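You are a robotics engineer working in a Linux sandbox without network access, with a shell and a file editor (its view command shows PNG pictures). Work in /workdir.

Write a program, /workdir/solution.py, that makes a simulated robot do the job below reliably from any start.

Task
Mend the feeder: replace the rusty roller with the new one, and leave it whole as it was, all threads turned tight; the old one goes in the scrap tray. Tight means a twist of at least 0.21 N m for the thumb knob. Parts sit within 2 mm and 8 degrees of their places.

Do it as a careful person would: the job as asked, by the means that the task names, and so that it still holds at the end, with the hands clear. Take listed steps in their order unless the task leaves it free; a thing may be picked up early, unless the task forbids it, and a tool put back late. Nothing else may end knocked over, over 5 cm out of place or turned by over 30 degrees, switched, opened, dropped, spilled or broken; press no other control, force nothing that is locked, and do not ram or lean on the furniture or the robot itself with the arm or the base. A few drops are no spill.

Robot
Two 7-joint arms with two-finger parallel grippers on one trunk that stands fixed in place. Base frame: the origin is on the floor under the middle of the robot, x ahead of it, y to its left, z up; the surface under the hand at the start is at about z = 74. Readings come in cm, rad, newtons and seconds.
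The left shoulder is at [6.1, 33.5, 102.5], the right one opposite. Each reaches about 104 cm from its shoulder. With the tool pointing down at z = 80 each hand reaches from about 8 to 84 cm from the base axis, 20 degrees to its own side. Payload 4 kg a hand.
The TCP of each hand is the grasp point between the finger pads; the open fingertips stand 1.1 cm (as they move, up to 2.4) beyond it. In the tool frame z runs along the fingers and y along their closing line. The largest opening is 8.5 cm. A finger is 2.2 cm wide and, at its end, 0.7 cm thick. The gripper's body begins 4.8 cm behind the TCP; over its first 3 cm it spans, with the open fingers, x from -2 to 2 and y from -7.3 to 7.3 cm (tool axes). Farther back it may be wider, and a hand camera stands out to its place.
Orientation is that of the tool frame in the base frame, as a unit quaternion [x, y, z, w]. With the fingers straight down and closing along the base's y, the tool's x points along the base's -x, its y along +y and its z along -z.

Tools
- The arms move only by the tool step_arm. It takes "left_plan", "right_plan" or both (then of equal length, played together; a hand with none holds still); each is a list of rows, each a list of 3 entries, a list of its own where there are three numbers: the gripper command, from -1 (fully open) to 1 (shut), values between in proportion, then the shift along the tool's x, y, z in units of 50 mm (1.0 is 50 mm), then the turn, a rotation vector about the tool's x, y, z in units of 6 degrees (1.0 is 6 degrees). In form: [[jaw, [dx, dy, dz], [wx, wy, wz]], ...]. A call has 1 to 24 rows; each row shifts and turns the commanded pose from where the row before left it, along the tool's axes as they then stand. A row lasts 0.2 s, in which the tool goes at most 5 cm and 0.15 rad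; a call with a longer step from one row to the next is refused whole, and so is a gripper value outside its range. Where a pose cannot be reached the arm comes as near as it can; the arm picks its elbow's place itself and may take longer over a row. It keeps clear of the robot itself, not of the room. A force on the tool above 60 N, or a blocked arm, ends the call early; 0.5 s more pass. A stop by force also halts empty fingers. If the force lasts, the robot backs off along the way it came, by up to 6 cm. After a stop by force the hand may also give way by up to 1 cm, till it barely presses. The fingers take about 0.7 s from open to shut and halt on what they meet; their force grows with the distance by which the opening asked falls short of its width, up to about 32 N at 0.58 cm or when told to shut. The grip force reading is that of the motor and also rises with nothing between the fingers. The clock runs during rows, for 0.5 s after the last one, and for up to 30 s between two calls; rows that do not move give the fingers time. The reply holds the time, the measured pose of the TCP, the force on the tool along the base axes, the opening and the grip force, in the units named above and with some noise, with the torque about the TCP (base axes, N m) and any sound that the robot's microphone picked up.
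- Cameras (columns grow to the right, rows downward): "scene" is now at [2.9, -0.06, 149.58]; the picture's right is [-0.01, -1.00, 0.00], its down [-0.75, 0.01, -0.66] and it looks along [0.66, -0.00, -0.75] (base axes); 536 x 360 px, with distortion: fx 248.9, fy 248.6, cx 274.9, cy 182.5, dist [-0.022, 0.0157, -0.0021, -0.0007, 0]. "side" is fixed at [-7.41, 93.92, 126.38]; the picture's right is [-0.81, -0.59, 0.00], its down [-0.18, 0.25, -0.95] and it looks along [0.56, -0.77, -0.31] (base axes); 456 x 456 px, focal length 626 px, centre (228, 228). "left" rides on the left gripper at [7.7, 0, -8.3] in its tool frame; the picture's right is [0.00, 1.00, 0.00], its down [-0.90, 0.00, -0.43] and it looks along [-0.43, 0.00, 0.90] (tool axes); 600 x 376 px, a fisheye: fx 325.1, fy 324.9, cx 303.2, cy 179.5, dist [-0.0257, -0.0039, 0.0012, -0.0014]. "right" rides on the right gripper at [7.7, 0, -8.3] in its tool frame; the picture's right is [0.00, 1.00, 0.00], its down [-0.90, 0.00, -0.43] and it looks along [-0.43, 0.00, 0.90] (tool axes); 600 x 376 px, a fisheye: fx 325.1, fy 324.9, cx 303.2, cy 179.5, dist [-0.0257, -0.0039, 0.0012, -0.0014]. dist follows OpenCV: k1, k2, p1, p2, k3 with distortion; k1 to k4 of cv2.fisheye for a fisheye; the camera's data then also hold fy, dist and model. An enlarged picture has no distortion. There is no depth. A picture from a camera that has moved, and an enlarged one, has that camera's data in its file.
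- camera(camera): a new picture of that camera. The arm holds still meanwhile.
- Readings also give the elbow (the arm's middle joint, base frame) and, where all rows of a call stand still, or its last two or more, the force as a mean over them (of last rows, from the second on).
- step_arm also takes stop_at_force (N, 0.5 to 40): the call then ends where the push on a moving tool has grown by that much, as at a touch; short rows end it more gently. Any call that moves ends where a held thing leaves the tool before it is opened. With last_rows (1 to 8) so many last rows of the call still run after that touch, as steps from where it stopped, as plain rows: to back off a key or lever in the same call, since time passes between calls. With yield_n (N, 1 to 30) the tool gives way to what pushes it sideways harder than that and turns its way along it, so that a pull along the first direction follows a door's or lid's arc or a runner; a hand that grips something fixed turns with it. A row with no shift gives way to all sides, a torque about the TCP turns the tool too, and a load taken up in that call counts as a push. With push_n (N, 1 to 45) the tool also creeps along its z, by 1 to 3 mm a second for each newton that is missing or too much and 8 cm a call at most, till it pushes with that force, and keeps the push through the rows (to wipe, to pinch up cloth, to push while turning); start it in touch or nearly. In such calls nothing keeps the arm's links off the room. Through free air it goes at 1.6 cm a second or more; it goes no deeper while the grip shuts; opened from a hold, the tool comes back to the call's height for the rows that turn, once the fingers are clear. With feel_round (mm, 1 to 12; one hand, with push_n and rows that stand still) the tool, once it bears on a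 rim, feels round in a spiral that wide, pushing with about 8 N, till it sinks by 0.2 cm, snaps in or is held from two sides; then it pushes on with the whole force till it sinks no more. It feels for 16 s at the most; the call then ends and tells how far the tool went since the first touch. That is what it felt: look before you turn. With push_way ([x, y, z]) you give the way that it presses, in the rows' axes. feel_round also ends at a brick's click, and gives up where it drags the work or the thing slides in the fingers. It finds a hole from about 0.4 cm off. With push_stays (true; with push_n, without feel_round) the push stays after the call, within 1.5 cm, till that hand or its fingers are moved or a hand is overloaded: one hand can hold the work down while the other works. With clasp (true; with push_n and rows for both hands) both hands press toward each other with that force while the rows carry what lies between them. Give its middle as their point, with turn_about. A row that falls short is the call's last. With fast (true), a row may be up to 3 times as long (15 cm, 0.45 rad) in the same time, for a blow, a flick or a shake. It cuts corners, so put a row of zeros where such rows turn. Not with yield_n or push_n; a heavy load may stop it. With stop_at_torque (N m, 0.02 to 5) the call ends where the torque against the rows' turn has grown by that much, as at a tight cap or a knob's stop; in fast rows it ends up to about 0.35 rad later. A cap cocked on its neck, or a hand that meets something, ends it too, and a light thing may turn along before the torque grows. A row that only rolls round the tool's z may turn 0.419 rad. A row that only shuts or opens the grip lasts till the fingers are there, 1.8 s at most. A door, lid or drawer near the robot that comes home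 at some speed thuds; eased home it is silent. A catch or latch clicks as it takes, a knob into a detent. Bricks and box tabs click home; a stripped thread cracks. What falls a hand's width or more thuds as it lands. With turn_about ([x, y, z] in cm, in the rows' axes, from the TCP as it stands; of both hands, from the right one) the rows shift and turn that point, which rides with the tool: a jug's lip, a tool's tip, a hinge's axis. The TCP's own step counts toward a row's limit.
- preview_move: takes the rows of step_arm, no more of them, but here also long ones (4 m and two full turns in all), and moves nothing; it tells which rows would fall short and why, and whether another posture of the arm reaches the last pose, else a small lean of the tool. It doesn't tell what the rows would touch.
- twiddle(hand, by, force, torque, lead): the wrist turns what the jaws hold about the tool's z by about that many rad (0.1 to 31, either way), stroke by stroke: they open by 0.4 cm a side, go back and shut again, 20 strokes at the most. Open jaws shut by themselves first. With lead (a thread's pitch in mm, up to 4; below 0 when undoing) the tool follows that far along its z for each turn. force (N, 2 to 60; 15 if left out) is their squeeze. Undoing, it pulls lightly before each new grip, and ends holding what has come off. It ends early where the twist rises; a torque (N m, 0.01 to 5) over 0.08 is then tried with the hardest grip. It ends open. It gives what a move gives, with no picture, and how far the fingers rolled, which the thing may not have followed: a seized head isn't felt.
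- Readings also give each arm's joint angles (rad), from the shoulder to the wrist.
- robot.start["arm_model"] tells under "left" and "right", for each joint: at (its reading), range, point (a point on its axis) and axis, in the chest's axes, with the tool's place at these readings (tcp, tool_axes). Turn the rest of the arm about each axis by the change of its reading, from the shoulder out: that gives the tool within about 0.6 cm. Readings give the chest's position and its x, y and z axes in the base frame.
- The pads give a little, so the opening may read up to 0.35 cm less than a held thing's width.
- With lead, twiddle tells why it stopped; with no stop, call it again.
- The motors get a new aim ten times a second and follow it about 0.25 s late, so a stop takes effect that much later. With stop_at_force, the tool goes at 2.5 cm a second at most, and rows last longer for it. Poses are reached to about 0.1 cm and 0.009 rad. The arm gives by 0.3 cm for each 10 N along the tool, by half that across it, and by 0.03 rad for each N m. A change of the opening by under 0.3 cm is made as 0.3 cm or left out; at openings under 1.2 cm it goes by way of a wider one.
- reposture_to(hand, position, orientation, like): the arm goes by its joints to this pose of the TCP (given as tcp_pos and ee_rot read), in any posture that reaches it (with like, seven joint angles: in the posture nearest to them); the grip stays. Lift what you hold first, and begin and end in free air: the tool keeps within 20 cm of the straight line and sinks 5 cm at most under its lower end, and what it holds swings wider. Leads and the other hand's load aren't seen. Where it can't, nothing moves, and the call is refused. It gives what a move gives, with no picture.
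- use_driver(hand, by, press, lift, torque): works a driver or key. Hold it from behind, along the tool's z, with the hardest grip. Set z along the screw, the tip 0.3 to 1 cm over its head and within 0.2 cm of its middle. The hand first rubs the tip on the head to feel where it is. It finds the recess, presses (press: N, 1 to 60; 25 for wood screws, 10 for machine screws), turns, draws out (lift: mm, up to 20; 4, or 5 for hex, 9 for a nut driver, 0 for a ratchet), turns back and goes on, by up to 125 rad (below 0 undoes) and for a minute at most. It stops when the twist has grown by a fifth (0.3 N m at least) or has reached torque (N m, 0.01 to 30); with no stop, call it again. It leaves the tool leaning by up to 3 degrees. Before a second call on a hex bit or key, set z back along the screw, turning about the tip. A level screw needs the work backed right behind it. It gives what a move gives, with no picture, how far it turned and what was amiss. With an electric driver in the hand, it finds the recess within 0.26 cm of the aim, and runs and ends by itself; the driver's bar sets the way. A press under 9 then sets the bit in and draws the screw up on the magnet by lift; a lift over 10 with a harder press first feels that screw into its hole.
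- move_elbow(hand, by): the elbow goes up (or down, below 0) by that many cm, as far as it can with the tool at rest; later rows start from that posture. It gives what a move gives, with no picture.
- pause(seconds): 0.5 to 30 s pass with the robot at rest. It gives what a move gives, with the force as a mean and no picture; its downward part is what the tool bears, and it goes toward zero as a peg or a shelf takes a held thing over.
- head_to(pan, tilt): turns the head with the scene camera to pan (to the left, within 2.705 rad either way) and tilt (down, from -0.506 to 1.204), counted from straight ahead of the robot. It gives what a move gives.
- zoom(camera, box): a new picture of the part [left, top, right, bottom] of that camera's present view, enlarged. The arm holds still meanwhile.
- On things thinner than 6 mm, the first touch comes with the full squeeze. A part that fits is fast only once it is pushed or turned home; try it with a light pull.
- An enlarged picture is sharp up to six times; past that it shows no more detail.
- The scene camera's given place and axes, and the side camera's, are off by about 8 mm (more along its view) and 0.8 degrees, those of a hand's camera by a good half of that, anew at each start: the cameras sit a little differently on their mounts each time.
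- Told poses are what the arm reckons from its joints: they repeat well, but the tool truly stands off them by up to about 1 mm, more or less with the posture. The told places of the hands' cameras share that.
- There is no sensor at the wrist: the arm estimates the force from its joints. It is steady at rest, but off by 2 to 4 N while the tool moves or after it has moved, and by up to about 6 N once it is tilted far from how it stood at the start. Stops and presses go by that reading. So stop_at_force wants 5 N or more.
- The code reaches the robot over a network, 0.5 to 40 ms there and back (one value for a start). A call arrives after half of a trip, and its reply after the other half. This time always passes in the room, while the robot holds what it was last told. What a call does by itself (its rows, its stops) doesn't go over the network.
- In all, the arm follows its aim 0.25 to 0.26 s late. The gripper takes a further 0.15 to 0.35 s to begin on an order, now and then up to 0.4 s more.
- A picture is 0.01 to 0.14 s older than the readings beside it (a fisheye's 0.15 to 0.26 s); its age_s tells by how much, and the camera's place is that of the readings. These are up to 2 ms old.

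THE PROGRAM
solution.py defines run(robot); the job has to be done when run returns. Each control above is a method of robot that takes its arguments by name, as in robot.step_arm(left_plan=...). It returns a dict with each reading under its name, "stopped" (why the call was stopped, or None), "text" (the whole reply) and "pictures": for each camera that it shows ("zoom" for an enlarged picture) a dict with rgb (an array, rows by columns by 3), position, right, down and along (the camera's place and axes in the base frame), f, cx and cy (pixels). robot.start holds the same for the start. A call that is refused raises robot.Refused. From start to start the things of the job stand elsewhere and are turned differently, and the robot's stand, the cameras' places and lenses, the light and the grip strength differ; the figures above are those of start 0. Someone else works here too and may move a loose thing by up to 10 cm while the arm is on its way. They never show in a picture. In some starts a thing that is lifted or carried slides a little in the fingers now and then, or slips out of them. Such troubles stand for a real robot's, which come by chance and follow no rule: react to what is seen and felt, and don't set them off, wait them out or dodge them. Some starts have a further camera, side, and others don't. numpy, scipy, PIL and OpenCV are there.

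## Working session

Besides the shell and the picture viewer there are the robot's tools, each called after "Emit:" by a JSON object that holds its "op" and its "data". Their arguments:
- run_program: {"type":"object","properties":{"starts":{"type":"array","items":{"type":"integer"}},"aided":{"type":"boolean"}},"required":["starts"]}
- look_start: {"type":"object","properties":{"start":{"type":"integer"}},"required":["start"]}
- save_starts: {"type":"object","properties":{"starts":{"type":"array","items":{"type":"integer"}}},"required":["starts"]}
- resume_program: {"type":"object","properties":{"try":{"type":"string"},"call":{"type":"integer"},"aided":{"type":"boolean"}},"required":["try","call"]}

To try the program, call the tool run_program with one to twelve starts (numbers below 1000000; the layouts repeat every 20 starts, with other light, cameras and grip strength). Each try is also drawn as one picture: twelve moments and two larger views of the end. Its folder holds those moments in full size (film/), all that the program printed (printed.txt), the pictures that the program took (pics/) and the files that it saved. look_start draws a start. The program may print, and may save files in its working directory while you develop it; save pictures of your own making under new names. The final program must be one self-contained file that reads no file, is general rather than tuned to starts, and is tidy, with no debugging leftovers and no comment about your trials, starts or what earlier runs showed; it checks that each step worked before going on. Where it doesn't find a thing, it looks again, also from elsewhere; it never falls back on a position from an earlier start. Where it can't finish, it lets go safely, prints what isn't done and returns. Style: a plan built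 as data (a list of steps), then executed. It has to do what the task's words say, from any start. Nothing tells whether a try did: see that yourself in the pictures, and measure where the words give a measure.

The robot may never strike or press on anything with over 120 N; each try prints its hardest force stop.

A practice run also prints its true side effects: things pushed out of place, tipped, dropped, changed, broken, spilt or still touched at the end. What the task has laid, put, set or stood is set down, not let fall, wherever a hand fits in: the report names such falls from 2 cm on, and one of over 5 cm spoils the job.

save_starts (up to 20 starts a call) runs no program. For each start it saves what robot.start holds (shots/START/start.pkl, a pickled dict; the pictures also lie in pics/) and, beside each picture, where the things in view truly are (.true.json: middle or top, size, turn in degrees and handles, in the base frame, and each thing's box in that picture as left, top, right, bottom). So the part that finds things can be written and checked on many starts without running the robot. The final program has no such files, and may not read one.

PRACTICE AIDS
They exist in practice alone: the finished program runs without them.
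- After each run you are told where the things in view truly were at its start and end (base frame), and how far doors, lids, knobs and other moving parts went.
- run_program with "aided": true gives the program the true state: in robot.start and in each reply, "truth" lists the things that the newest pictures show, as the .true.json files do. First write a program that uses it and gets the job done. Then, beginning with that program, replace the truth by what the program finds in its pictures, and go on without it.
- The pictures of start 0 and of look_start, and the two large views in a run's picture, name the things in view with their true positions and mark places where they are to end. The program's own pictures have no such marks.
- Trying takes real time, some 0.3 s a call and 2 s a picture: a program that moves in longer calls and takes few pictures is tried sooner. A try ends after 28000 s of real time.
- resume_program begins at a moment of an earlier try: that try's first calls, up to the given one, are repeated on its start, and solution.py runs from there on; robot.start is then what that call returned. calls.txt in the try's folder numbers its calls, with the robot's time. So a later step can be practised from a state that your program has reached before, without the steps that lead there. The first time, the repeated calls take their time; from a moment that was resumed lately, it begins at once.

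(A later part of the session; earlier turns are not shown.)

Emit:
{"op": "run_program", "data": {"starts": [20,21,22,23,25,26], "aided": true}}

```text
start 20: the program ran to its end; ended at 701 s after 186 calls; force stops 0; side effects: none; picture: runs/017_start20/film.png
truly, at the start (base frame, cm): new roller middle [77.4, -18.7, 74.7], turned 84.0 degrees; keeper bar middle [61.3, -1.0, 81.3], turned -90.0 degrees; thumb knob middle [61.3, -5.8, 82.5], turned -90.0 degrees; rusty roller middle [61.3, -1.0, 80.1], turned -90.0 degrees; scrap tray top [63.1, 25.0, 74.4], turned -90.0 degrees; scrap tray middle [63.1, 25.0, 75.4], turned -90.0 degrees; drilled pipe middle [58.6, 47.5, 77.4], turned -90.0 degrees
truly, at the end (base frame, cm): new roller middle [61.3, -1.0, 80.1], turned 91.0 degrees; keeper bar middle [61.3, -0.9, 81.3], turned -90.0 degrees; thumb knob middle [61.3, -5.8, 82.5], turned -25.0 degrees; rusty roller middle [63.2, 25.0, 75.1], turned -120.0 degrees; scrap tray top [63.1, 25.0, 74.4], turned -90.0 degrees; drilled pipe middle [58.6, 47.5, 77.4], turned -90.0 degrees; scrap tray middle [63.1, 25.0, 75.4], turned -90.0 degrees; clamp strap middle [69.0, 40.0, 74.5], turned -90.0 degrees; clamp strap middle [69.0, 45.5, 74.5], turned -90.0 degrees; vee block middle [69.1, 51.5, 75.7], turned -90.0 degrees; vee block middle [69.1, 57.5, 75.7], turned -90.0 degrees
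   0     0s find the feeder
  30    62s unscrew the knob
  42   294s put the knob aside
  50   305s put the bar aside
  67   330s see how the shaft is turned
  69   334s put the rusty roller in the scrap tray
  91   369s put the new roller on the shaft
 116   414s put the bar back
 136   445s put the knob back and turn it tight
 183   694s twist 0.49
 185   696s take the hands away
 186   700s The feeder is mended.
 186   700s elbow min -36.41 real 589 s

start 21: the program ran to its end; ended at 408 s after 111 calls; force stops 0; side effects: wd worn was dropped, not set down; picture: runs/017_start21/film.png
truly, at the start (base frame, cm): new roller middle [66.5, -28.0, 74.7], turned -153.0 degrees; keeper bar middle [56.3, -11.0, 81.3], turned -90.0 degrees; thumb knob middle [56.3, -15.8, 82.5], turned -90.0 degrees; rusty roller middle [56.3, -11.0, 80.1], turned -90.0 degrees; scrap tray top [58.1, 15.0, 74.4], turned -90.0 degrees; scrap tray middle [58.1, 15.0, 75.4], turned -90.0 degrees; drilled pipe middle [53.6, 37.5, 77.4], turned -90.0 degrees; clamp strap middle [64.0, 30.0, 74.5], turned -90.0 degrees; clamp strap middle [64.0, 35.5, 74.5], turned -90.0 degrees; leaflet middle [79.8, -0.4, 87.3], turned -85.0 degrees; vee block middle [64.1, 41.5, 75.7], turned -90.0 degrees; vee block middle [64.1, 47.5, 75.7], turned -90.0 degrees
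truly, at the end (base frame, cm): new roller middle [66.5, -28.0, 74.7], turned -153.0 degrees; keeper bar middle [42.0, 5.3, 74.4], turned -30.0 degrees; thumb knob middle [43.5, -9.3, 74.8], turned -53.0 degrees; rusty roller middle [56.8, 0.5, 74.7], turned -114.0 degrees; scrap tray top [58.1, 15.0, 74.4], turned -90.0 degrees; drilled pipe middle [53.6, 37.5, 77.4], turned -90.0 degrees; clamp strap middle [64.0, 35.5, 74.5], turned -90.0 degrees; vee block middle [64.1, 41.5, 75.7], turned -90.0 degrees; clamp strap middle [64.0, 30.0, 74.5], turned -90.0 degrees; vee block middle [64.1, 47.5, 75.7], turned -90.0 degrees; scrap tray middle [58.1, 15.0, 75.4], turned -90.0 degrees
   0     0s find the feeder
  29    59s unscrew the knob
  43   287s put the knob aside
  52   300s put the bar aside
  69   324s see how the shaft is turned
  71   328s put the rusty roller in the scrap tray
  85   351s   the rusty roller has slipped out of the fingers
  90   361s   the rusty roller cannot be gripped as it lies
  95   372s   the rusty roller cannot be gripped as it lies
 100   382s   the rusty roller cannot be gripped as it lies
 104   391s   the rusty roller cannot be gripped as it lies
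 109   402s   the rusty roller cannot be gripped as it lies
 111   408s Not done: put the rusty roller in the scrap tray; put the new roller on the shaft; put the bar back; put the knob back and turn it tight; take the hands away
 111   408s elbow min -38.8 real 326 s

start 22: the program ran to its end; ended at 685 s after 183 calls; force stops 0; side effects: none; picture: runs/017_start22/film.png
truly, at the start (base frame, cm): new roller middle [37.8, -29.2, 74.7], turned 97.0 degrees; keeper bar middle [56.3, -11.0, 81.3], turned -90.0 degrees; thumb knob middle [56.3, -15.8, 82.5], turned -90.0 degrees; rusty roller middle [56.3, -11.0, 80.1], turned -90.0 degrees; scrap tray top [58.1, 15.0, 74.4], turned -90.0 degrees; scrap tray middle [58.1, 15.0, 75.4], turned -90.0 degrees; drilled pipe middle [53.6, 37.5, 77.4], turned -90.0 degrees; clamp strap middle [64.0, 30.0, 74.5], turned -90.0 degrees; clamp strap middle [64.0, 35.5, 74.5], turned -90.0 degrees
truly, at the end (base frame, cm): new roller middle [56.3, -11.0, 80.1], turned 90.0 degrees; keeper bar middle [56.3, -10.9, 81.3], turned -90.0 degrees; thumb knob middle [56.3, -15.8, 82.5], turned -105.0 degrees; rusty roller middle [58.1, 15.1, 75.1], turned -150.0 degrees; scrap tray top [58.1, 15.0, 74.4], turned -90.0 degrees; drilled pipe middle [53.6, 37.5, 77.4], turned -90.0 degrees; clamp strap middle [64.0, 35.5, 74.5], turned -90.0 degrees; vee block middle [64.1, 41.5, 75.7], turned -90.0 degrees; clamp strap middle [64.0, 30.0, 74.5], turned -90.0 degrees; vee block middle [64.1, 47.5, 75.7], turned -90.0 degrees; scrap tray middle [58.1, 15.0, 75.4], turned -90.0 degrees
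   0     0s find the feeder
  30    59s unscrew the knob
  43   288s put the knob aside
  52   302s put the bar aside
  69   327s see how the shaft is turned
  71   330s put the rusty roller in the scrap tray
  93   365s put the new roller on the shaft
 114   398s put the bar back
 130   426s put the knob back and turn it tight
 180   678s twist 0.45
 182   681s take the hands away
 183   685s The feeder is mended.
 183   685s elbow min -39.1 real 590 s

start 23: the program ran to its end; ended at 683 s after 181 calls; force stops 0; side effects: none; picture: runs/017_start23/film.png
truly, at the start (base frame, cm): new roller middle [46.7, -29.8, 74.7], turned -7.0 degrees; keeper bar middle [56.3, -16.0, 81.3], turned -90.0 degrees; thumb knob middle [56.3, -20.8, 82.5], turned -90.0 degrees; rusty roller middle [56.3, -16.0, 80.1], turned -90.0 degrees; scrap tray top [58.1, 10.0, 74.4], turned -90.0 degrees; scrap tray middle [58.1, 10.0, 75.4], turned -90.0 degrees; drilled pipe middle [53.6, 32.5, 77.4], turned -90.0 degrees; clamp strap middle [64.0, 25.0, 74.5], turned -90.0 degrees; clamp strap middle [64.0, 30.5, 74.5], turned -90.0 degrees
truly, at the end (base frame, cm): new roller middle [56.3, -16.0, 80.1], turned -91.0 degrees; keeper bar middle [56.3, -15.9, 81.3], turned -90.0 degrees; thumb knob middle [56.3, -20.8, 82.5], turned -86.0 degrees; rusty roller middle [58.2, 10.0, 75.1], turned -151.0 degrees; scrap tray top [58.1, 10.0, 74.4], turned -90.0 degrees; drilled pipe middle [53.6, 32.5, 77.4], turned -90.0 degrees; vee block middle [64.1, 36.5, 75.7], turned -90.0 degrees; clamp strap middle [64.0, 30.5, 74.5], turned -90.0 degrees; vee block middle [64.1, 42.5, 75.7], turned -90.0 degrees; clamp strap middle [64.0, 25.0, 74.5],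 turned -90.0 degrees; scrap tray middle [58.1, 10.0, 75.4], turned -90.0 degrees
   0     0s find the feeder
  28    55s unscrew the knob
  39   286s put the knob aside
  48   299s put the bar aside
  65   324s see how the shaft is turned
  67   328s put the rusty roller in the scrap tray
  89   362s put the new roller on the shaft
 111   398s put the bar back
 128   426s put the knob back and turn it tight
 178   676s twist 0.46
 180   678s take the hands away
 181   683s The feeder is mended.
 181   683s elbow min -41.91 real 572 s

start 25: the program ran to its end; ended at 715 s after 196 calls; force stops 0; side effects: none; picture: runs/017_start25/film.png
truly, at the start (base frame, cm): new roller middle [57.9, -26.5, 74.7], turned 154.0 degrees; keeper bar middle [61.3, -16.0, 81.3], turned -90.0 degrees; thumb knob middle [61.3, -20.8, 82.5], turned -90.0 degrees; rusty roller middle [61.3, -16.0, 80.1], turned -90.0 degrees; scrap tray top [63.1, 10.0, 74.4], turned -90.0 degrees; scrap tray middle [63.1, 10.0, 75.4], turned -90.0 degrees; drilled pipe middle [58.6, 32.5, 77.4], turned -90.0 degrees; clamp strap middle [69.0, 25.0, 74.5], turned -90.0 degrees
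truly, at the end (base frame, cm): new roller middle [61.3, -16.0, 80.1], turned 180.0 degrees; keeper bar middle [61.3, -16.0, 81.3], turned -90.0 degrees; thumb knob middle [61.3, -20.8, 82.5], turned -97.0 degrees; rusty roller middle [63.2, 10.0, 75.1], turned 179.0 degrees; scrap tray top [63.1, 10.0, 74.4], turned -90.0 degrees; drilled pipe middle [58.6, 32.5, 77.4], turned -90.0 degrees; vee block middle [69.1, 36.5, 75.7], turned -90.0 degrees; clamp strap middle [69.0, 30.5, 74.5], turned -90.0 degrees; vee block middle [69.1, 42.5, 75.7], turned -90.0 degrees; clamp strap middle [69.0, 25.0, 74.5], turned -90.0 degrees; scrap tray middle [63.1, 10.0, 75.4], turned -90.0 degrees
   0     0s find the feeder
  29    62s unscrew the knob
  44   291s put the knob aside
  53   304s put the bar aside
  70   328s see how the shaft is turned
  72   333s put the rusty roller in the scrap tray
  86   356s   the rusty roller has slipped out of the fingers
 109   391s put the new roller on the shaft
 131   428s put the bar back
 147   456s put the knob back and turn it tight
 193   708s twist 0.50
 195   710s take the hands away
 196   716s The feeder is mended.
 196   716s elbow min -39.7 real 609 s

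start 26: the program ran to its end; ended at 685 s after 178 calls; force stops 0; side effects: none; picture: runs/017_start26/film.png
truly, at the start (base frame, cm): new roller middle [73.6, -14.6, 74.7], turned -88.0 degrees; keeper bar middle [66.3, -1.0, 81.3], turned -90.0 degrees; thumb knob middle [66.3, -5.8, 82.5], turned -90.0 degrees; rusty roller middle [66.3, -1.0, 80.1], turned -90.0 degrees; scrap tray top [68.1, 25.0, 74.4], turned -90.0 degrees
truly, at the end (base frame, cm): new roller middle [66.3, -1.0, 80.1], turned -89.0 degrees; keeper bar middle [66.3, -0.9, 81.3], turned -90.0 degrees; thumb knob middle [66.3, -5.8, 82.5], turned -33.0 degrees; rusty roller middle [68.1, 25.0, 75.1], turned 180.0 degrees; scrap tray top [68.1, 25.0, 74.4], turned -90.0 degrees; drilled pipe middle [63.6, 47.5, 77.4], turned -90.0 degrees; scrap tray middle [68.1, 25.0, 75.4], turned -90.0 degrees; clamp strap middle [74.0, 40.0, 74.5], turned -90.0 degrees; clamp strap middle [74.0, 45.5, 74.5], turned -90.0 degrees; vee block middle [74.1, 51.5, 75.7], turned -90.0 degrees
   0     0s find the feeder
  28    57s unscrew the knob
  42   286s put the knob aside
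  50   298s put the bar aside
  67   323s see how the shaft is turned
  69   327s put the rusty roller in the scrap tray
  91   362s put the new roller on the shaft
 112   398s put the bar back
 129   427s put the knob back and turn it tight
 175   678s twist 0.26
 177   680s take the hands away
 178   685s The feeder is mended.
 178   685s elbow min -36.89 real 581 s
```

```bash
cd /workdir && for s in 20 26 22; do echo == $s; awk '/put the bar back/{p=1} p' runs/017_start$s/log.txt | cut -c1-250 | grep -v "fit \|zoom" | sed 's/step_ar r//' ; done | cut -c1-210 | head -190
```

```text
== 20
##### put the bar back
     ERR bar [-0.06  0.11 -0.03] yaw 0.2 true [43.3, 10.4, 74.4] -30.0 tilt 0
117 418s  19  [43.23 10.49 81.04] yaw -30.1 [0.  0.1] F [0.0, 0.1, -1.7] w 5.17 g 0.1 tq -0.16 j7 1.5 el -14  
118 419s  2  [43.23 10.48 81.04] yaw -30.1 [0.  0.1] F [0.0, 0.1, -1.6] w 3.55 g 0.1 tq -0.15 j7 1.5 el -14  
     ERR bar [-0.05  0.11 -0.01] yaw 0.2 true [43.3, 10.4, 74.4] -30.0 tilt 0
120 421s  3  [43.29 10.54 78.71] yaw -29.5 [0.  0.1] F [-0.3, 1.8, 1.8] w 3.55 g 0.0 tq 0.04 j7 1.5 el -14  
121 423s  7 {'stop_at_force': 8} [43.26 10.5  76.66] yaw -29.9 [0.3 0.2] F [2.4, 2.4, -1.6] w 3.55 g 0.0 tq 0.06 j7 1.4 el -13  
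122 424s  2  [43.29 10.46 76.71] yaw -30.3 [0.4 0.2] F [2.7, 0.6, -0.1] w 2.4 g 31.6 tq 0.09 j7 1.4 el -13  
123 426s  6  [43.25 10.46 78.87] yaw -30.3 [0.4 0.2] F [1.6, 1.6, -0.5] w 2.4 g 32.1 tq -0.07 j7 1.4 el -14  
124 428s  6  [43.25 10.43 81.19] yaw -30.3 [0.4 0.2] F [0.9, 1.4, -1.0] w 2.4 g 31.7 tq -0.04 j7 1.5 el -15  
     grip [0.03 0.03 2.3 ] axis [0.3 0.2] yaw 179.9
     ERR bar [ 0.03  0.08 -0.01] yaw -0.1 true [43.2, 10.4, 78.9] -30.0 tilt 0
126 431s  13  [61.28 -0.78 88.17] yaw -89.9 [ 0.3 -0.5] F [0.8, 1.2, 0.1] w 2.4 g 31.4 tq 0.05 j7 0.9 el -20  
     grip [ 0.04 -0.04  2.28] axis [0.4 0.3] yaw 180.0
     ERR bar [ 0.06  0.07 -0.01] yaw 0.1 true [61.2, -0.8, 85.9] -90.0 tilt 0
128 432s  4  [61.37 -0.89 86.16] yaw -90.4 [ 0.2 -0. ] F [-0.4, 1.2, -1.9] w 2.4 g 32.0 tq -0.03 j7 0.9 el -19  
129 433s  2  [61.35 -0.87 85.94] yaw -90.4 [ 0.2 -0. ] F [-0.4, 0.7, -2.3] w 2.4 g 32.1 tq 0.0 j7 0.9 el -19  
130 434s  2  [61.29 -0.99 85.95] yaw -90.4 [ 0.3 -0.5] F [-0.1, 1.0, -0.3] w 2.4 g 31.2 tq -0.01 j7 0.9 el -20  
131 435s  2  [61.29 -0.98 85.94] yaw -90.4 [ 0.3 -0.5] F [-0.1, 1.0, -0.3] w 2.4 g 31.9 tq 0.0 j7 0.9 el -20  
132 436s  2  [61.29 -0.97 85.85] yaw -89.8 [ 0.2 -0.4] F [0.5, -0.2, -0.3] w 2.4 g 31.7 tq 0.04 j7 0.9 el -20  
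133 441s  21 {'stop_at_force': 8} [61.35 -0.92 83.56] yaw -90.3 [ 0.6 -0.4] F [0.7, 0.7, 3.8] w 2.4 g 31.4 tq -0.08 j7 0.9 el -19  
134 443s  2  [61.35 -0.92 83.57] yaw -90.3 [ 0.6 -0.4] F [1.5, 1.2, 1.0] w 3.49 g 0.1 tq -0.09 j7 0.9 el -19  
135 445s  8  [61.37 -0.94 87.84] yaw -90.3 [ 0.6 -0.4] F [-0.4, 1.8, -0.5] w 3.49 g 0.0 tq 0.07 j7 0.9 el -20  
     ERR bar [-0.03  0.05 -0.02] yaw -0.4 true [61.3, -0.9, 81.3] -90.0 tilt 0
##### put the knob back and turn it tight
     ERR knob [-0.03  0.12  0.11] yaw 0.2 true [48.5, -3.1, 74.8] -36.0 tilt 0
137 448s  10  [48.46 -3.05 81.35] yaw -74.8 [6.8 2.1] F [1.9, -0.8, -0.8] w 3.49 g 0.1 tq -0.03 j7 1.1 el -25  
138 449s  2  [48.46 -3.04 81.35] yaw -74.8 [6.8 2.1] F [2.0, -0.9, -0.8] w 4.08 g 0.0 tq -0.03 j7 1.1 el -25  
     ERR knob [-0.04  0.14  0.13] yaw 0.0 true [48.5, -3.1, 74.8] -36.0 tilt 0
140 450s  3  [48.55 -3.13 79.04] yaw -75.3 [6.8 2.1] F [1.2, -0.6, 0.6] w 4.08 g 0.0 tq -0.03 j7 1.1 el -24  
141 452s  7 {'stop_at_force': 8} [48.55 -3.15 76.85] yaw -74.8 [6.8 1.7] F [0.5, -0.6, -0.4] w 4.08 g 0.0 tq 0.07 j7 1.1 el -24  
142 454s  2  [48.53 -3.15 76.85] yaw -74.8 [6.8 1.7] F [0.6, 0.6, -0.6] w 2.96 g 31.2 tq 0.12 j7 1.1 el -24  
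143 455s  4  [48.55 -3.17 78.29] yaw -74.8 [6.9 1.7] F [2.5, 0.2, -0.2] w 2.96 g 31.6 tq 0.04 j7 1.1 el -24  
144 457s  7  [48.54 -3.22 81.43] yaw -74.8 [6.8 1.7] F [1.2, 0.2, -0.8] w 2.96 g 31.8 tq 0.05 j7 1.1 el -25  
     grip [-0.06  0.    2.01] axis [ 6.8 -0. ] yaw -105.7
     ERR knob [-0.    0.16  0.03] yaw 0.1 true [48.5, -3.2, 79.4] -36.0 tilt 0
146 460s  11  [61.37 -5.86 89.52] yaw -46.1 [5.2 4.5] F [1.7, 1.7, -0.7] w 2.96 g 31.8 tq 0.06 j7 1.7 el -27  
     grip [-0.08  0.02  1.96] axis [7.  0.1] yaw -105.2
     ERR knob [-0.01  0.08  0.06] yaw 0.1 true [61.3, -5.8, 87.5] -7.0 tilt 0
148 462s  6  [61.36 -5.8  86.89] yaw -45.7 [5.1 5.1] F [0.2, 1.2, 1.3] w 2.96 g 31.8 tq -0.04 j7 1.7 el -27  
149 466s  18 {'stop_at_force': 8} [61.38 -5.79 85.14] yaw -45.3 [5.  4.8] F [3.6, 1.6, 4.7] w 2.96 g 31.8 tq 0.2 j7 1.7 el -27  
150 467s  2  [61.33 -5.8  84.92] yaw -45.3 [5.  4.8] F [2.2, 1.4, 2.4] w 4.17 g 0.1 tq 0.19 j7 1.7 el -27  
151 469s  8  [61.28 -5.77 89.4 ] yaw -45.3 [5.  4.8] F [0.4, -0.3, -0.7] w 4.17 g 0.1 tq 0.0 j7 1.7 el -27  
     ERR knob [-0.07  0.16  0.15] yaw -0.1 true [61.3, -5.8, 83.1] -5.0 tilt 0
153 471s  8  [61.25 -5.72 89.7 ] yaw -60.3 [-0.1 -0.2] F [0.7, 0.1, -0.1] w 4.17 g 0.1 tq 0.02 j7 1.4 el -25  
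     ERR knob [-0.04  0.21  0.18] yaw 0.0 true [61.3, -5.8, 83.1] -5.0 tilt 0
155 474s  12 {'stop_at_force': 8} [61.26 -5.73 85.04] yaw -60.3 [-0.2  0.4] F [0.7, 0.4, 1.5] w 4.17 g 0.2 tq 0.0 j7 1.4 el -24  
156 475s  2  [61.28 -5.64 85.33] yaw -60.3 [ 0.3 -0. ] F [0.9, 0.1, 0.4] w 4.17 g 0.0 tq -0.02 j7 1.4 el -24  
157 477s  2  [61.26 -5.66 85.22] yaw -60.3 [ 0.3 -0. ] F [-0.1, -1.2, 0.4] w 2.99 g 31.7 tq -0.02 j7 1.4 el -24  
158 478s  4 {'push_n': 4} [61.26 -5.66 85.21] yaw -60.3 [ 0.3 -0. ] F [-1.1, -1.6, 4.4] w 2.99 g 31.7 tq -0.02 j7 1.4 el -24  
159 543s twiddle r 0 {'by': 25, 'lead': 1.0, 'force': 20, 'torque': 0.3} [61.38 -5.72 84.93] yaw 29.4 [-0.  -0.4] F [0.0, 2.3, 1.5] w 4.49 g 0.1 tq 0.07 j7 -2.8 el -10  ['fingers rolled: 17.279', 'strokes: 6']
160 603s twiddle r 0 {'by': 25, 'lead': 1.0, 'force': 20, 'torque': 0.3} [61.33 -5.8  84.67] yaw 29.1 [0.6 0. ] F [-1.0, 0.6, 1.4] w 4.49 g 0.1 tq 0.04 j7 -2.8 el -11  ['fingers rolled: 12.566', 'strokes: 5']
161 654s twiddle r 0 {'by': 25, 'lead': 1.0, 'force': 20, 'torque': 0.3} [61.28 -5.79 84.51] yaw -178.9 [0.6 0.6] F [3.9, 0.7, 0.7] w 4.4 g 0.1 tq -0.09 j7 -0.4 el -19 the twist at the wrist rose to the torque 
162 656s  2  [61.28 -5.79 84.51] yaw -178.9 [0.6 0.6] F [3.7, 0.8, 0.7] w 4.11 g 0.1 tq -0.08 j7 -0.4 el -19  
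163 660s  17  [61.33 -5.78 84.5 ] yaw -42.5 [0.7 0.6] F [-0.3, 2.1, -0.9] w 4.11 g 0.1 tq 0.11 j7 1.7 el -26  
164 661s  6  [61.27 -5.79 84.51] yaw -48.5 [0.8 0.6] F [0.8, 1.6, 1.6] w 4.11 g 0.0 tq -0.14 j7 1.6 el -26  
165 663s  6  [61.31 -5.74 84.51] yaw -54.5 [0.9 0.5] F [1.3, 1.2, 1.7] w 4.11 g 0.0 tq -0.1 j7 1.5 el -26  
166 665s  6  [61.32 -5.83 84.49] yaw -60.8 [0.9 0.4] F [1.3, 2.4, -0.9] w 4.11 g 0.0 tq -0.02 j7 1.4 el -26  
167 667s  6  [61.3  -5.81 84.48] yaw -66.7 [0.4 0.4] F [2.5, -0.7, 1.9] w 4.11 g 0.1 tq -0.05 j7 1.3 el -25  
168 668s  6  [61.29 -5.78 84.51] yaw -72.9 [0.5 0.5] F [0.7, 1.0, -0.8] w 4.11 g 0.1 tq 0.03 j7 1.2 el -25  
169 670s  6  [61.29 -5.8  84.51] yaw -78.6 [0.6 0.4] F [0.1, 1.4, 1.1] w 4.11 g 0.2 tq 0.03 j7 1.1 el -24  
170 671s  2  [61.35 -5.79 84.55] yaw -78.6 [0.6 0.4] F [4.2, 2.6, 1.3] w 2.99 g 31.6 tq 0.03 j7 1.1 el -24  
171 673s  6  [61.34 -5.75 84.55] yaw -89.1 [1.  0.3] F [1.4, 0.3, -0.1] w 2.87 g 31.6 tq 0.28 j7 1.0 el -24  
172 675s  6  [61.35 -5.75 84.54] yaw -99.8 [0.9 0.3] F [3.5, 2.7, -0.1] w 2.92 g 31.8 tq 0.52 j7 0.8 el -24  
173 677s  6  [61.33 -5.81 84.54] yaw -111.3 [0.8 0.3] F [2.4, 0.9, -0.8] w 2.99 g 31.9 tq 0.38 j7 0.6 el -23  
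174 678s  6  [61.35 -5.78 84.55] yaw -122.8 [0.8 0.3] F [4.1, 0.0, 1.3] w 2.92 g 31.9 tq 0.15 j7 0.4 el -22  
175 680s  6  [61.32 -5.8  84.54] yaw -133.2 [0.8 0.2] F [1.0, 1.6, -0.5] w 2.96 g 32.0 tq 0.27 j7 0.3 el -22  
176 682s  6  [61.31 -5.8  84.54] yaw -144.3 [0.7 0.2] F [3.3, 0.0, -0.1] w 2.99 g 32.0 tq 0.42 j7 0.1 el -21  
177 684s  6  [61.31 -5.79 84.53] yaw -155.4 [0.6 0.4] F [0.9, 0.7, -1.5] w 2.92 g 31.3 tq 0.23 j7 -0.1 el -20  
178 685s  6  [61.29 -5.8  84.53] yaw -166.1 [0.5 0.4] F [1.9, 1.2, -0.5] w 2.96 g 31.8 tq 0.45 j7 -0.2 el -20  
179 687s  6  [61.28 -5.79 84.52] yaw -177.3 [0.5 0.2] F [0.2, 0.6, 1.2] w 2.99 g 32.0 tq 0.17 j7 -0.4 el -19  
180 689s  6  [61.3  -5.78 84.52] yaw 172.0 [0.6 0.4] F [2.4, 1.6, 1.4] w 2.92 g 31.6 tq 0.4 j7 -0.6 el -18  
181 690s  6  [61.26 -5.76 84.51] yaw 160.9 [0.5 0.4] F [-0.9, 0.4, 2.1] w 2.96 g 31.5 tq 0.17 j7 -0.7 el -18  
182 692s  6  [61.26 -5.75 84.5 ] yaw 149.9 [0.6 0.2] F [2.7, 0.2, 1.0] w 2.96 g 31.9 tq 0.14 j7 -0.9 el -17  
183 694s  2  [61.27 -5.81 84.52] yaw 149.3 [0.5 0.2] F [1.6, 0.7, 0.3] w 4.08 g 0.0 tq -0.13 j7 -0.9 el -17  
##### twist 0.49
184 696s  8  [61.34 -5.76 89.03] yaw 149.3 [0.5 0.2] F [-0.3, 2.5, 0.2] w 4.08 g 0.1 tq -0.08 j7 -0.9 el -18  
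     ERR knob [0.05 0.11 0.1 ] yaw -0.1 true [61.3, -5.8, 82.5] -25.0 tilt 0
##### take the hands away
186 700s  21  [ 40.82 -35.54  97.01] yaw -89.8 [0.2 0.4] F [1.3, 1.6, 0.8] w 4.08 g 0.0 tq 0.19 j7 1.6 el -36  
##### The feeder is mended.
##### elbow min -36.41 real 589 s
== 26
##### put the bar back
     ERR bar [-0.13  0.02 -0.03] yaw -0.5 true [46.8, 7.5, 74.4] -30.0 tilt 0
113 403s  20  [47.03  7.38 81.18] yaw -30.2 [ 7.4 13. ] F [-0.1, 1.1, 0.8] w 5.15 g 0.1 tq 0.04 j7 1.7 el -20  
114 404s  2  [47.03  7.38 81.18] yaw -30.2 [ 7.4 12.9] F [0.0, 1.2, 0.6] w 3.55 g 0.0 tq 0.05 j7 1.7 el -20  
     ERR bar [-0.1   0.01 -0.02] yaw -0.5 true [46.8, 7.5, 74.4] -30.0 tilt 0
116 406s  3  [47.01  7.22 78.99] yaw -30.7 [ 7.6 13.4] F [-0.1, 0.4, -0.1] w 3.55 g 0.0 tq -0.02 j7 1.7 el -20  
117 408s  7 {'stop_at_force': 8} [47.08  7.31 76.72] yaw -30.7 [ 7.6 13.4] F [0.4, -0.9, 0.1] w 3.55 g 0.1 tq 0.08 j7 1.7 el -20  
118 409s  2  [47.08  7.29 76.72] yaw -30.7 [ 8.1 13.4] F [0.2, -0.2, 0.8] w 2.42 g 42.2 tq 0.06 j7 1.8 el -20  
119 411s  6  [47.08  7.26 78.93] yaw -30.7 [ 8.1 13.4] F [-0.1, 0.5, -2.3] w 2.42 g 43.0 tq -0.06 j7 1.8 el -21  
120 412s  6  [47.08  7.31 81.22] yaw -30.7 [ 8.1 13.4] F [0.0, 1.2, -1.7] w 2.42 g 43.0 tq -0.02 j7 1.7 el -21  
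     grip [-0.24 -0.05  2.36] axis [15.   0.3] yaw -179.9
     ERR bar [-0.09 -0.03 -0.01] yaw -0.8 true [46.8, 7.5, 78.9] -30.0 tilt 0
122 416s  15  [66.26 -1.25 88.22] yaw -90.0 [14.9 -0.4] F [1.6, 0.2, -0.2] w 2.42 g 43.0 tq -0.01 j7 1.1 el -25  
     grip [-0.3  -0.08  2.37] axis [15.3  0.2] yaw -179.9
     ERR bar [-0.1  -0.03 -0.05] yaw -0.1 true [66.3, -0.9, 85.9] -90.0 tilt 1
124 417s  4  [66.37 -1.26 86.23] yaw -89.9 [15.4 -0.3] F [-0.2, 0.2, -1.4] w 2.42 g 43.0 tq -0.05 j7 1.1 el -26  
125 418s  2  [66.31 -1.35 86.09] yaw -90.4 [15.4 -0.4] F [0.8, -0.6, -1.0] w 2.42 g 42.9 tq -0.07 j7 1.1 el -26  
126 424s  23 {'stop_at_force': 8} [66.29 -1.29 83.66] yaw -90.3 [15.2 -0.4] F [1.2, -0.2, 1.6] w 2.42 g 42.7 tq 0.03 j7 1.1 el -25  
127 425s  2  [66.28 -1.32 83.45] yaw -90.4 [15.7 -0.5] F [0.8, -0.2, 0.5] w 3.47 g 0.2 tq 0.02 j7 1.1 el -26  
128 427s  8  [66.36 -1.32 88.  ] yaw -90.4 [15.7 -0.5] F [1.1, 0.1, 0.9] w 3.47 g 0.0 tq -0.15 j7 1.1 el -26  
     ERR bar [-0.07 -0.02 -0.06] yaw -0.6 true [66.3, -0.9, 81.3] -90.0 tilt 0
##### put the knob back and turn it tight
     ERR knob [-0.15 -0.05  0.08] yaw 0.2 true [54.1, -5.2, 74.8] -42.0 tilt 0
130 430s  14  [53.78 -5.13 81.38] yaw -44.5 [-5.2 -5.2] F [0.3, 0.5, 0.2] w 3.47 g 0.0 tq 0.0 j7 1.4 el -21  
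131 432s  2  [53.77 -5.11 81.28] yaw -44.5 [-5.3 -5. ] F [0.0, 0.1, 0.3] w 4.1 g 0.0 tq 0.02 j7 1.4 el -21  
     ERR knob [-0.13 -0.02  0.09] yaw 0.2 true [54.1, -5.2, 74.8] -42.0 tilt 0
133 433s  3  [53.82 -5.13 79.04] yaw -44.9 [-5.3 -5. ] F [1.1, 0.0, -0.5] w 4.1 g 0.0 tq 0.0 j7 1.4 el -21  
134 435s  7 {'stop_at_force': 8} [53.83 -5.04 76.79] yaw -44.9 [-5.3 -4.9] F [-0.1, 0.0, -0.2] w 4.1 g 0.0 tq 0.03 j7 1.4 el -20  
135 436s  2  [53.83 -5.04 76.8 ] yaw -45.0 [-4.7 -5. ] F [0.3, 0.1, 0.5] w 3.0 g 42.9 tq 0.07 j7 1.4 el -20  
136 438s  4  [53.82 -5.04 78.19] yaw -45.0 [-4.7 -5. ] F [-0.2, -0.2, -0.5] w 3.0 g 43.0 tq -0.08 j7 1.4 el -21  
137 440s  7  [53.83 -5.02 81.37] yaw -45.0 [-4.7 -5. ] F [1.4, 1.8, -0.6] w 3.0 g 42.6 tq -0.25 j7 1.4 el -22  
     grip [-0.07 -0.08  1.99] axis [-6.9  0.1] yaw -74.7
     ERR knob [-0.1  -0.09 -0.  ] yaw -0.4 true [54.1, -5.2, 79.4] -42.0 tilt 0
139 442s  10  [65.84 -5.5  89.58] yaw -14.7 [-1.8 -7. ] F [1.4, 0.2, 0.1] w 3.0 g 43.2 tq -0.01 j7 2.2 el -25  
     grip [-0.03 -0.02  1.96] axis [-7.4 -0.2] yaw -73.8
     ERR knob [-0.1   0.01  0.04] yaw -0.1 true [66.2, -5.6, 87.6] -12.0 tilt 0
141 444s  6  [65.94 -5.66 86.79] yaw -14.2 [-1.9 -6.9] F [0.2, -0.7, 0.0] w 3.0 g 43.0 tq 0.09 j7 2.2 el -25  
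142 448s  17 {'stop_at_force': 8} [65.95 -5.64 85.08] yaw -13.9 [-2.2 -7.6] F [1.9, 0.8, 4.4] w 3.0 g 42.3 tq -0.08 j7 2.1 el -24  
143 450s  2  [65.95 -5.64 85.08] yaw -13.9 [-2.2 -7.6] F [0.0, 1.1, 0.7] w 4.1 g 0.1 tq -0.06 j7 2.1 el -24  
144 452s  8  [65.86 -5.61 89.25] yaw -13.9 [-2.2 -7.6] F [0.4, 0.0, 0.5] w 4.1 g 0.2 tq -0.03 j7 2.2 el -25  
     ERR knob [-0.09  0.04  0.03] yaw -0.1 true [66.3, -5.8, 83.1] -11.0 tilt 0
146 455s  12  [66.22 -5.69 89.56] yaw -60.1 [ 0.3 -0. ] F [1.0, 0.7, -0.4] w 4.1 g 0.0 tq -0.04 j7 1.5 el -23  
     ERR knob [-0.09  0.1   0.11] yaw -0.5 true [66.3, -5.8, 83.1] -11.0 tilt 0
148 458s  12 {'stop_at_force': 8} [66.2  -5.73 85.09] yaw -60.4 [-0.4  0.1] F [0.0, 0.0, 1.0] w 4.1 g 0.1 tq -0.02 j7 1.5 el -23  
149 459s  2  [66.28 -5.72 85.14] yaw -60.4 [-0.2  0.1] F [2.7, 1.2, 0.6] w 2.96 g 42.6 tq -0.03 j7 1.5 el -23  
150 461s  4 {'push_n': 4} [66.28 -5.72 85.14] yaw -60.4 [-0.2  0.1] F [2.7, 1.9, 3.8] w 2.96 g 43.1 tq -0.02 j7 1.5 el -23  
151 526s twiddle r 0 {'by': 25, 'lead': 1.0, 'force': 20, 'torque': 0.3} [66.36 -5.76 84.92] yaw 29.7 [0.6 0.5] F [0.8, 0.7, -1.3] w 4.41 g 0.1 tq -0.02 j7 -2.8 el -13  ['fingers rolled: 17.279', 'strokes: 6']
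152 586s twiddle r 0 {'by': 25, 'lead': 1.0, 'force': 20, 'torque': 0.3} [66.3  -5.76 84.7 ] yaw 29.2 [-0.2 -0.1] F [0.9, 0.5, 0.1] w 4.41 g 0.0 tq 0.02 j7 -2.8 el -13  ['fingers rolled: 12.566', 'strokes: 5']
153 638s twiddle r 0 {'by': 25, 'lead': 1.0, 'force': 20, 'torque': 0.3} [66.34 -5.76 84.67] yaw 177.6 [-0.5 -0.7] F [0.3, 1.2, 0.1] w 4.41 g 0.1 tq 0.08 j7 -0.5 el -18 the twist at the wrist rose to the torque
154 640s  2  [66.34 -5.76 84.67] yaw 177.6 [-0.5 -0.7] F [0.2, 1.4, 0.0] w 4.13 g 0.0 tq 0.08 j7 -0.5 el -18  
155 644s  18  [66.37 -5.84 84.71] yaw -43.8 [-0.3 -0.7] F [0.1, 0.4, 0.0] w 4.13 g 0.1 tq -0.07 j7 1.8 el -24  
156 646s  6  [66.35 -5.76 84.67] yaw -49.5 [-0.3 -0.7] F [0.6, 0.3, 0.8] w 4.13 g 0.1 tq -0.03 j7 1.7 el -23  
157 647s  6  [66.36 -5.74 84.66] yaw -55.5 [-0.5 -0.7] F [0.2, 1.2, 0.2] w 4.13 g 0.2 tq 0.1 j7 1.6 el -23  
158 649s  6  [66.38 -5.8  84.64] yaw -61.8 [-0.5 -0.6] F [0.2, 0.7, 0.6] w 4.13 g 0.0 tq 0.03 j7 1.5 el -23  
159 651s  6  [66.31 -5.76 84.65] yaw -67.6 [-0.5 -0.6] F [-0.3, 0.7, -0.5] w 4.13 g 0.0 tq 0.07 j7 1.4 el -23  
160 653s  6  [66.32 -5.77 84.66] yaw -73.6 [-0.6 -0.4] F [0.7, 0.0, 0.3] w 4.13 g 0.0 tq -0.06 j7 1.3 el -22  
161 654s  6  [66.32 -5.77 84.67] yaw -79.7 [-0.7 -0.7] F [0.0, 0.1, 0.2] w 4.13 g 0.0 tq -0.06 j7 1.2 el -22  
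162 656s  2  [66.28 -5.77 84.71] yaw -79.7 [-0.7 -0.6] F [-0.9, 0.3, 0.4] w 3.0 g 42.9 tq -0.08 j7 1.2 el -22  
163 657s  6  [66.27 -5.75 84.7 ] yaw -90.3 [-0.5 -0.5] F [-3.4, -1.1, 0.8] w 2.92 g 43.3 tq 0.08 j7 1.0 el -22  
164 659s  6  [66.27 -5.75 84.68] yaw -100.9 [-0.6 -0.5] F [-2.2, -0.3, 0.8] w 2.92 g 42.9 tq 0.26 j7 0.8 el -21  
165 661s  6  [66.31 -5.69 84.66] yaw -112.0 [-0.5 -0.7] F [0.8, 3.6, 0.1] w 2.96 g 42.8 tq 0.33 j7 0.7 el -21  
166 663s  6  [66.28 -5.79 84.64] yaw -123.3 [-0.2 -0.3] F [-1.5, 0.6, 0.2] w 3.0 g 43.1 tq 0.15 j7 0.5 el -21  
167 664s  6  [66.3  -5.72 84.66] yaw -134.5 [-0.2 -0.6] F [0.6, 1.1, 0.1] w 2.89 g 43.0 tq 0.13 j7 0.3 el -20  
168 666s  6  [66.3  -5.73 84.65] yaw -145.0 [-0.2 -0.5] F [-0.2, 0.4, 0.8] w 2.96 g 42.5 tq 0.13 j7 0.1 el -20  
169 668s  6  [66.3  -5.74 84.65] yaw -156.5 [-0.2 -0.5] F [0.3, 0.2, 2.1] w 2.96 g 42.8 tq 0.07 j7 -0.0 el -19  
170 670s  6  [66.32 -5.73 84.65] yaw -167.0 [-0.4 -0.6] F [0.3, 0.0, 1.0] w 2.89 g 42.9 tq 0.18 j7 -0.2 el -19  
171 671s  6  [66.32 -5.75 84.64] yaw -177.9 [-0.3 -0.5] F [0.5, -0.8, 0.7] w 3.0 g 42.6 tq 0.09 j7 -0.4 el -19  
172 673s  6  [66.31 -5.75 84.65] yaw 170.5 [-0.4 -0.5] F [-2.2, -1.2, 0.1] w 2.96 g 42.9 tq 0.07 j7 -0.6 el -18  
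173 675s  6  [66.35 -5.77 84.64] yaw 160.1 [-0.3 -0.6] F [0.6, 1.0, 1.1] w 2.92 g 42.7 tq 0.29 j7 -0.7 el -18  
174 676s  6  [66.34 -5.77 84.63] yaw 148.7 [-0.3 -0.5] F [0.9, 0.7, 0.0] w 3.0 g 43.3 tq 0.16 j7 -0.9 el -17  
175 678s  2  [66.34 -5.77 84.63] yaw 148.2 [-0.4 -0.5] F [0.4, 1.0, -0.5] w 4.1 g 0.1 tq -0.07 j7 -0.9 el -17  
##### twist 0.26
176 680s  8  [66.33 -5.77 89.13] yaw 148.2 [-0.4 -0.5] F [-0.4, 1.2, 0.1] w 4.1 g 0.1 tq -0.14 j7 -0.9 el -18  
     ERR knob [-0.04  0.04  0.1 ] yaw 0.5 true [66.3, -5.8, 82.5] -33.0 tilt 0
##### take the hands away
178 685s  21  [ 40.71 -35.38  96.96] yaw -90.2 [-0.1 -0.2] F [0.2, 0.1, 1.1] w 4.1 g 0.0 tq 0.03 j7 1.5 el -37  
##### The feeder is mended.
##### elbow min -36.89 real 581 s
== 22
##### put the bar back
     ERR bar [-0.07  0.1  -0.05] yaw -0.0 true [41.3, 0.1, 74.4] -30.0 tilt 0
115 402s  16  [41.15  0.21 81.04] yaw -30.3 [-0.1  0.4] F [2.1, -0.4, 1.5] w 5.15 g 0.1 tq 0.0 j7 1.4 el -22  
116 403s  2  [41.15  0.21 81.05] yaw -30.3 [-0.1  0.4] F [2.1, -0.4, 1.5] w 3.56 g 0.0 tq -0.01 j7 1.4 el -22  
     ERR bar [-0.06  0.11 -0.04] yaw -0.0 true [41.3, 0.1, 74.4] -30.0 tilt 0
118 405s  3  [41.27  0.23 78.71] yaw -29.7 [-0.1 -0.1] F [2.5, -1.9, 2.0] w 3.56 g 0.2 tq -0.06 j7 1.4 el -21  
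119 406s  7 {'stop_at_force': 8} [41.3   0.21 76.55] yaw -30.3 [-0.1  0.4] F [1.1, -1.4, 2.4] w 3.56 g 0.0 tq 0.01 j7 1.4 el -21  
120 408s  2  [41.29  0.24 76.55] yaw -30.3 [-0.1  0.4] F [0.5, -1.0, 3.4] w 2.39 g 36.4 tq 0.01 j7 1.4 el -21  
121 410s  6  [41.28  0.2  78.74] yaw -30.3 [-0.   0.4] F [0.0, -1.6, 0.2] w 2.39 g 36.4 tq -0.01 j7 1.4 el -22  
122 411s  6  [41.31  0.15 81.08] yaw -30.3 [-0.   0.4] F [1.5, -1.7, -1.0] w 2.39 g 36.6 tq 0.05 j7 1.4 el -22  
     grip [0.03 0.08 2.16] axis [ 0.2 -0.1] yaw -180.0
     ERR bar [0.01 0.13 0.02] yaw -0.3 true [41.3, 0.1, 78.9] -30.0 tilt 0
124 415s  14  [ 56.26 -10.79  87.97] yaw -89.7 [0.2 0.2] F [2.3, -1.9, 0.9] w 2.39 g 36.7 tq -0.02 j7 1.0 el -28  
     grip [-0.02 -0.01  2.18] axis [ 0.1 -0.2] yaw 180.0
     ERR bar [ 0.05  0.1  -0.01] yaw 0.3 true [56.2, -10.9, 85.8] -90.0 tilt 0
126 416s  4  [ 56.24 -10.87  86.05] yaw -89.7 [0.2 0.2] F [2.4, -0.1, 0.6] w 2.39 g 36.9 tq 0.02 j7 1.0 el -27  
127 422s  24 {'stop_at_force': 8} [ 56.3  -10.87  83.45] yaw -90.2 [ 0.2 -0. ] F [4.3, -1.6, 4.2] w 2.39 g 37.6 tq 0.16 j7 0.9 el -27  
128 424s  2  [ 56.31 -10.87  83.46] yaw -90.1 [0.2 0.2] F [1.7, -1.8, 2.3] w 3.47 g 0.1 tq 0.06 j7 0.9 el -27  
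129 426s  8  [ 56.23 -10.9   87.73] yaw -90.1 [0.2 0.2] F [0.9, -0.5, 0.9] w 3.47 g 0.0 tq -0.05 j7 1.0 el -28  
     ERR bar [-0.04  0.09 -0.03] yaw -0.1 true [56.3, -10.9, 81.3] -90.0 tilt 0
##### put the knob back and turn it tight
     ERR knob [-0.03  0.22  0.07] yaw -0.3 true [43.8, -14.4, 74.8] -51.0 tilt 0
131 429s  13  [ 43.76 -14.19  81.1 ] yaw -30.2 [-0.  -0.1] F [1.0, -0.1, 2.4] w 3.47 g 0.0 tq 0.07 j7 1.6 el -32  
132 430s  2  [ 43.76 -14.19  81.1 ] yaw -30.2 [-0.  -0.1] F [0.8, 0.2, 2.5] w 4.07 g 0.0 tq 0.07 j7 1.6 el -32  
     ERR knob [-0.04  0.2   0.1 ] yaw -0.0 true [43.8, -14.4, 74.8] -51.0 tilt 0
134 432s  3  [ 43.78 -14.19  78.87] yaw -30.2 [-0.  -0.1] F [1.3, -1.5, 2.9] w 4.07 g 0.1 tq -0.01 j7 1.6 el -31  
135 434s  7 {'stop_at_force': 8} [ 43.8  -14.16  76.68] yaw -30.3 [0.  0.5] F [0.8, -2.0, 2.2] w 4.07 g 0.0 tq -0.01 j7 1.6 el -31  
```

```bash
cd /workdir && awk '/put the rusty roller in/{p=1} p' runs/017_start21/log.txt | cut -c1-250 | head -60
```

```text
##### put the rusty roller in the scrap tray
72 332s step_ar r 15  [ 40.61 -35.31  97.21] yaw -90.2 [-0.2  0.1] F [-2.7, -2.4, -0.8] w 3.49 g 0.2 tq 0.13 j7 1.5 el -37  
73 zoom scene
     spots scrap tray [array([58.8, 15.2, 75.5])]
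74 336s step_ar l 15  [59.22 16.33 91.28] yaw 60.9 [0.1 0.1] F [-1.1, 2.1, -0.2] w 8.51 g 0.0 tq -0.07 j7 1.7 el 28  
75 zoom left
     fit red 36 q 0.98 [58.17 14.92 75.41] yaw 89.7 tilt 0.1 0.3s
     ERR scrap tray [ 0.07 -0.08  0.01] yaw -0.3 true [58.1, 15.0, 75.4] -90.0 tilt 0
     ERR rusty roller [ 0.04 -0.04  0.05] yaw 0.1 true [56.3, -11.0, 80.1] -90.0 tilt 0
76 340s step_ar l 15  [ 56.42 -10.86  86.7 ] yaw 75.1 [-7.1  1.9] F [-0.8, 1.0, -0.3] w 8.51 g 0.1 tq -0.06 j7 1.1 el 14  
77 341s step_ar l 2  [ 56.42 -10.87  86.7 ] yaw 75.1 [-7.1  1.9] F [-0.7, 1.1, -0.3] w 5.12 g 0.1 tq -0.06 j7 1.1 el 14  
78 zoom left
     fit rust 3 q 0.84 [ 56.43 -11.05  80.08] yaw -90.4 tilt 0.5 0.1s
     ERR rusty roller [ 0.13 -0.05 -0.02] yaw -0.4 true [56.3, -11.0, 80.1] -90.0 tilt 0
79 343s step_ar l 3  [ 56.45 -10.82  84.39] yaw 74.6 [-7.8  1.9] F [0.3, 1.5, 0.8] w 5.12 g 0.1 tq -0.05 j7 1.2 el 14  
80 344s step_ar l 7 {'stop_at_force': 8} [ 56.47 -10.85  81.95] yaw 74.5 [-7.8  1.9] F [0.3, 1.4, 2.1] w 5.12 g 0.1 tq 0.03 j7 1.2 el 13  
81 346s step_ar l 2  [ 56.38 -10.85  81.96] yaw 74.5 [-7.5  2.3] F [-1.5, 3.1, 0.5] w 3.97 g 41.3 tq -0.02 j7 1.2 el 13  
82 348s step_ar l 6  [ 56.55 -10.79  84.35] yaw 74.5 [-7.7  2.2] F [-0.1, 1.4, -3.3] w 3.97 g 41.9 tq -0.15 j7 1.2 el 14  
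83 349s step_ar l 6  [ 56.53 -10.77  86.47] yaw 74.5 [-7.6  2.2] F [0.8, 1.7, -2.3] w 3.97 g 42.1 tq -0.15 j7 1.2 el 14  
84 zoom left
     fit rust 1 q 0.83 [ 56.6  -11.01  84.66] yaw -90.4 tilt 0.5 0.0s
     grip [-0.04 -0.13  1.82] axis [7.3 0.1] yaw -15.2
     ERR rusty roller [ 0.1  -0.01 -0.04] yaw -0.4 true [56.5, -11.0, 84.7] -90.0 tilt 0
85 351s step_ar l 15  [57.49  4.54 86.48] yaw 48.1 [-5.4  4.6] F [0.1, 2.4, -0.3] w 0.0 g 30.2 tq -0.06 j7 1.7 el 24 stopped in row 7 (left hand): the held thing left the tool; the commanded pose is now the  ['heard: thud']
#####   the rusty roller has slipped out of the fingers
86 353s step_ar l 2  [57.51  4.54 86.48] yaw 48.3 [-5.4  4.5] F [0.2, 2.6, -0.3] w 1.09 g 0.0 tq -0.06 j7 1.7 el 24  
     ERR scrap tray [ 0.07 -0.08  0.01] yaw -0.3 true [58.1, 15.0, 75.4] -90.0 tilt 0
87 357s step_ar l 18  [41.09 35.52 97.03] yaw 89.8 [-0.1  0.2] F [0.6, 0.3, -0.5] w 1.09 g 0.1 tq -0.09 j7 1.6 el 35  
88 zoom scene
     spots rusty roller [array([56.8,  0.5, 74.8]), array([66.5, 47.8, 74.8]), array([67.2, 42. , 74.8])]
89 361s step_ar l 19  [58.6   2.61 84.67] yaw 46.7 [ 0.2 -0.1] F [0.7, 2.2, 1.2] w 1.09 g 0.1 tq -0.07 j7 1.6 el 21  
90 zoom left
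     fit rust 6 q 0.80 [56.96  0.38 74.7 ] yaw 66.5 tilt 0.1 0.1s
     ERR rusty roller [ 0.16 -0.12  0.  ] yaw 0.5 true [56.8, 0.5, 74.7] -114.0 tilt 0
#####   the rusty roller cannot be gripped as it lies
91 363s step_ar l 6  [58.58  2.54 88.23] yaw 46.7 [ 0.1 -0.2] F [0.5, 1.9, -2.2] w 1.09 g 0.0 tq -0.1 j7 1.7 el 21  
     ERR scrap tray [ 0.07 -0.08  0.01] yaw -0.3 true [58.1, 15.0, 75.4] -90.0 tilt 0
92 367s step_ar l 18  [40.89 35.47 97.05] yaw 89.8 [-0.2 -0.1] F [0.3, -0.7, -0.7] w 1.09 g 0.1 tq -0.08 j7 1.6 el 35  
93 zoom scene
     spots rusty roller [array([57. ,  0.5, 74.8]), array([66.2, 47.8, 74.8]), array([67.2, 42. , 74.8])]
94 372s step_ar l 19  [58.97  2.71 84.48] yaw 47.4 [ 0.3 -0. ] F [0.0, 1.5, -0.1] w 1.09 g 0.0 tq 0.1 j7 1.6 el 21  
95 zoom left
     fit rust 6 q 0.81 [56.94  0.37 74.71] yaw 66.2 tilt 0.1 0.1s
     ERR rusty roller [ 0.14 -0.13  0.01] yaw 0.2 true [56.8, 0.5, 74.7] -114.0 tilt 0
#####   the rusty roller cannot be gripped as it lies
96 374s step_ar l 6  [58.98  2.75 88.1 ] yaw 47.4 [ 0.3 -0. ] F [0.2, 1.2, -2.0] w 1.09 g 0.1 tq -0.15 j7 1.7 el 21  
     ERR scrap tray [ 0.07 -0.08  0.01] yaw -0.3 true [58.1, 15.0, 75.4] -90.0 tilt 0
97 378s step_ar l 18  [41.15 35.5  97.03] yaw 90.0 [0.1 0.2] F [0.1, 0.6, -0.8] w 1.09 g 0.2 tq -0.05 j7 1.6 el 35  
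98 zoom scene
     spots rusty roller [array([56.8,  0.5, 74.8]), array([66.5, 47.8, 74.8]), array([67.2, 41.8, 74.8])]
99 382s step_ar l 19  [58.48  2.51 84.87] yaw 46.7 [-0.2 -0.2] F [-1.2, 2.6, -0.3] w 1.09 g 0.1 tq -0.09 j7 1.6 el 21  
100 zoom left
     fit rust 6 q 0.82 [56.92  0.39 74.72] yaw 66.0 tilt 0.1 0.1s
     ERR rusty roller [ 0.12 -0.11  0.02] yaw -0.0 true [56.8, 0.5, 74.7] -114.0 tilt 0
#####   the rusty roller cannot be gripped as it lies
     ERR scrap tray [ 0.07 -0.08  0.01] yaw -0.3 true [58.1, 15.0, 75.4] -90.0 tilt 0
101 387s step_ar l 19  [40.96 35.44 97.08] yaw 90.2 [-0.2 -0. ] F [1.7, 1.2, -0.1] w 1.09 g 0.1 tq -0.11 j7 1.6 el 35  
102 zoom scene
     spots rusty roller [array([57. ,  0.5, 74.8]), array([66.2, 47.8, 74.8]), array([67.5, 42. , 74.8])]
103 391s step_ar l 19  [58.83  2.66 84.58] yaw 47.4 [0.3 0.2] F [-0.4, 3.6, 0.0] w 1.09 g 0.1 tq 0.04 j7 1.6 el 21  
```

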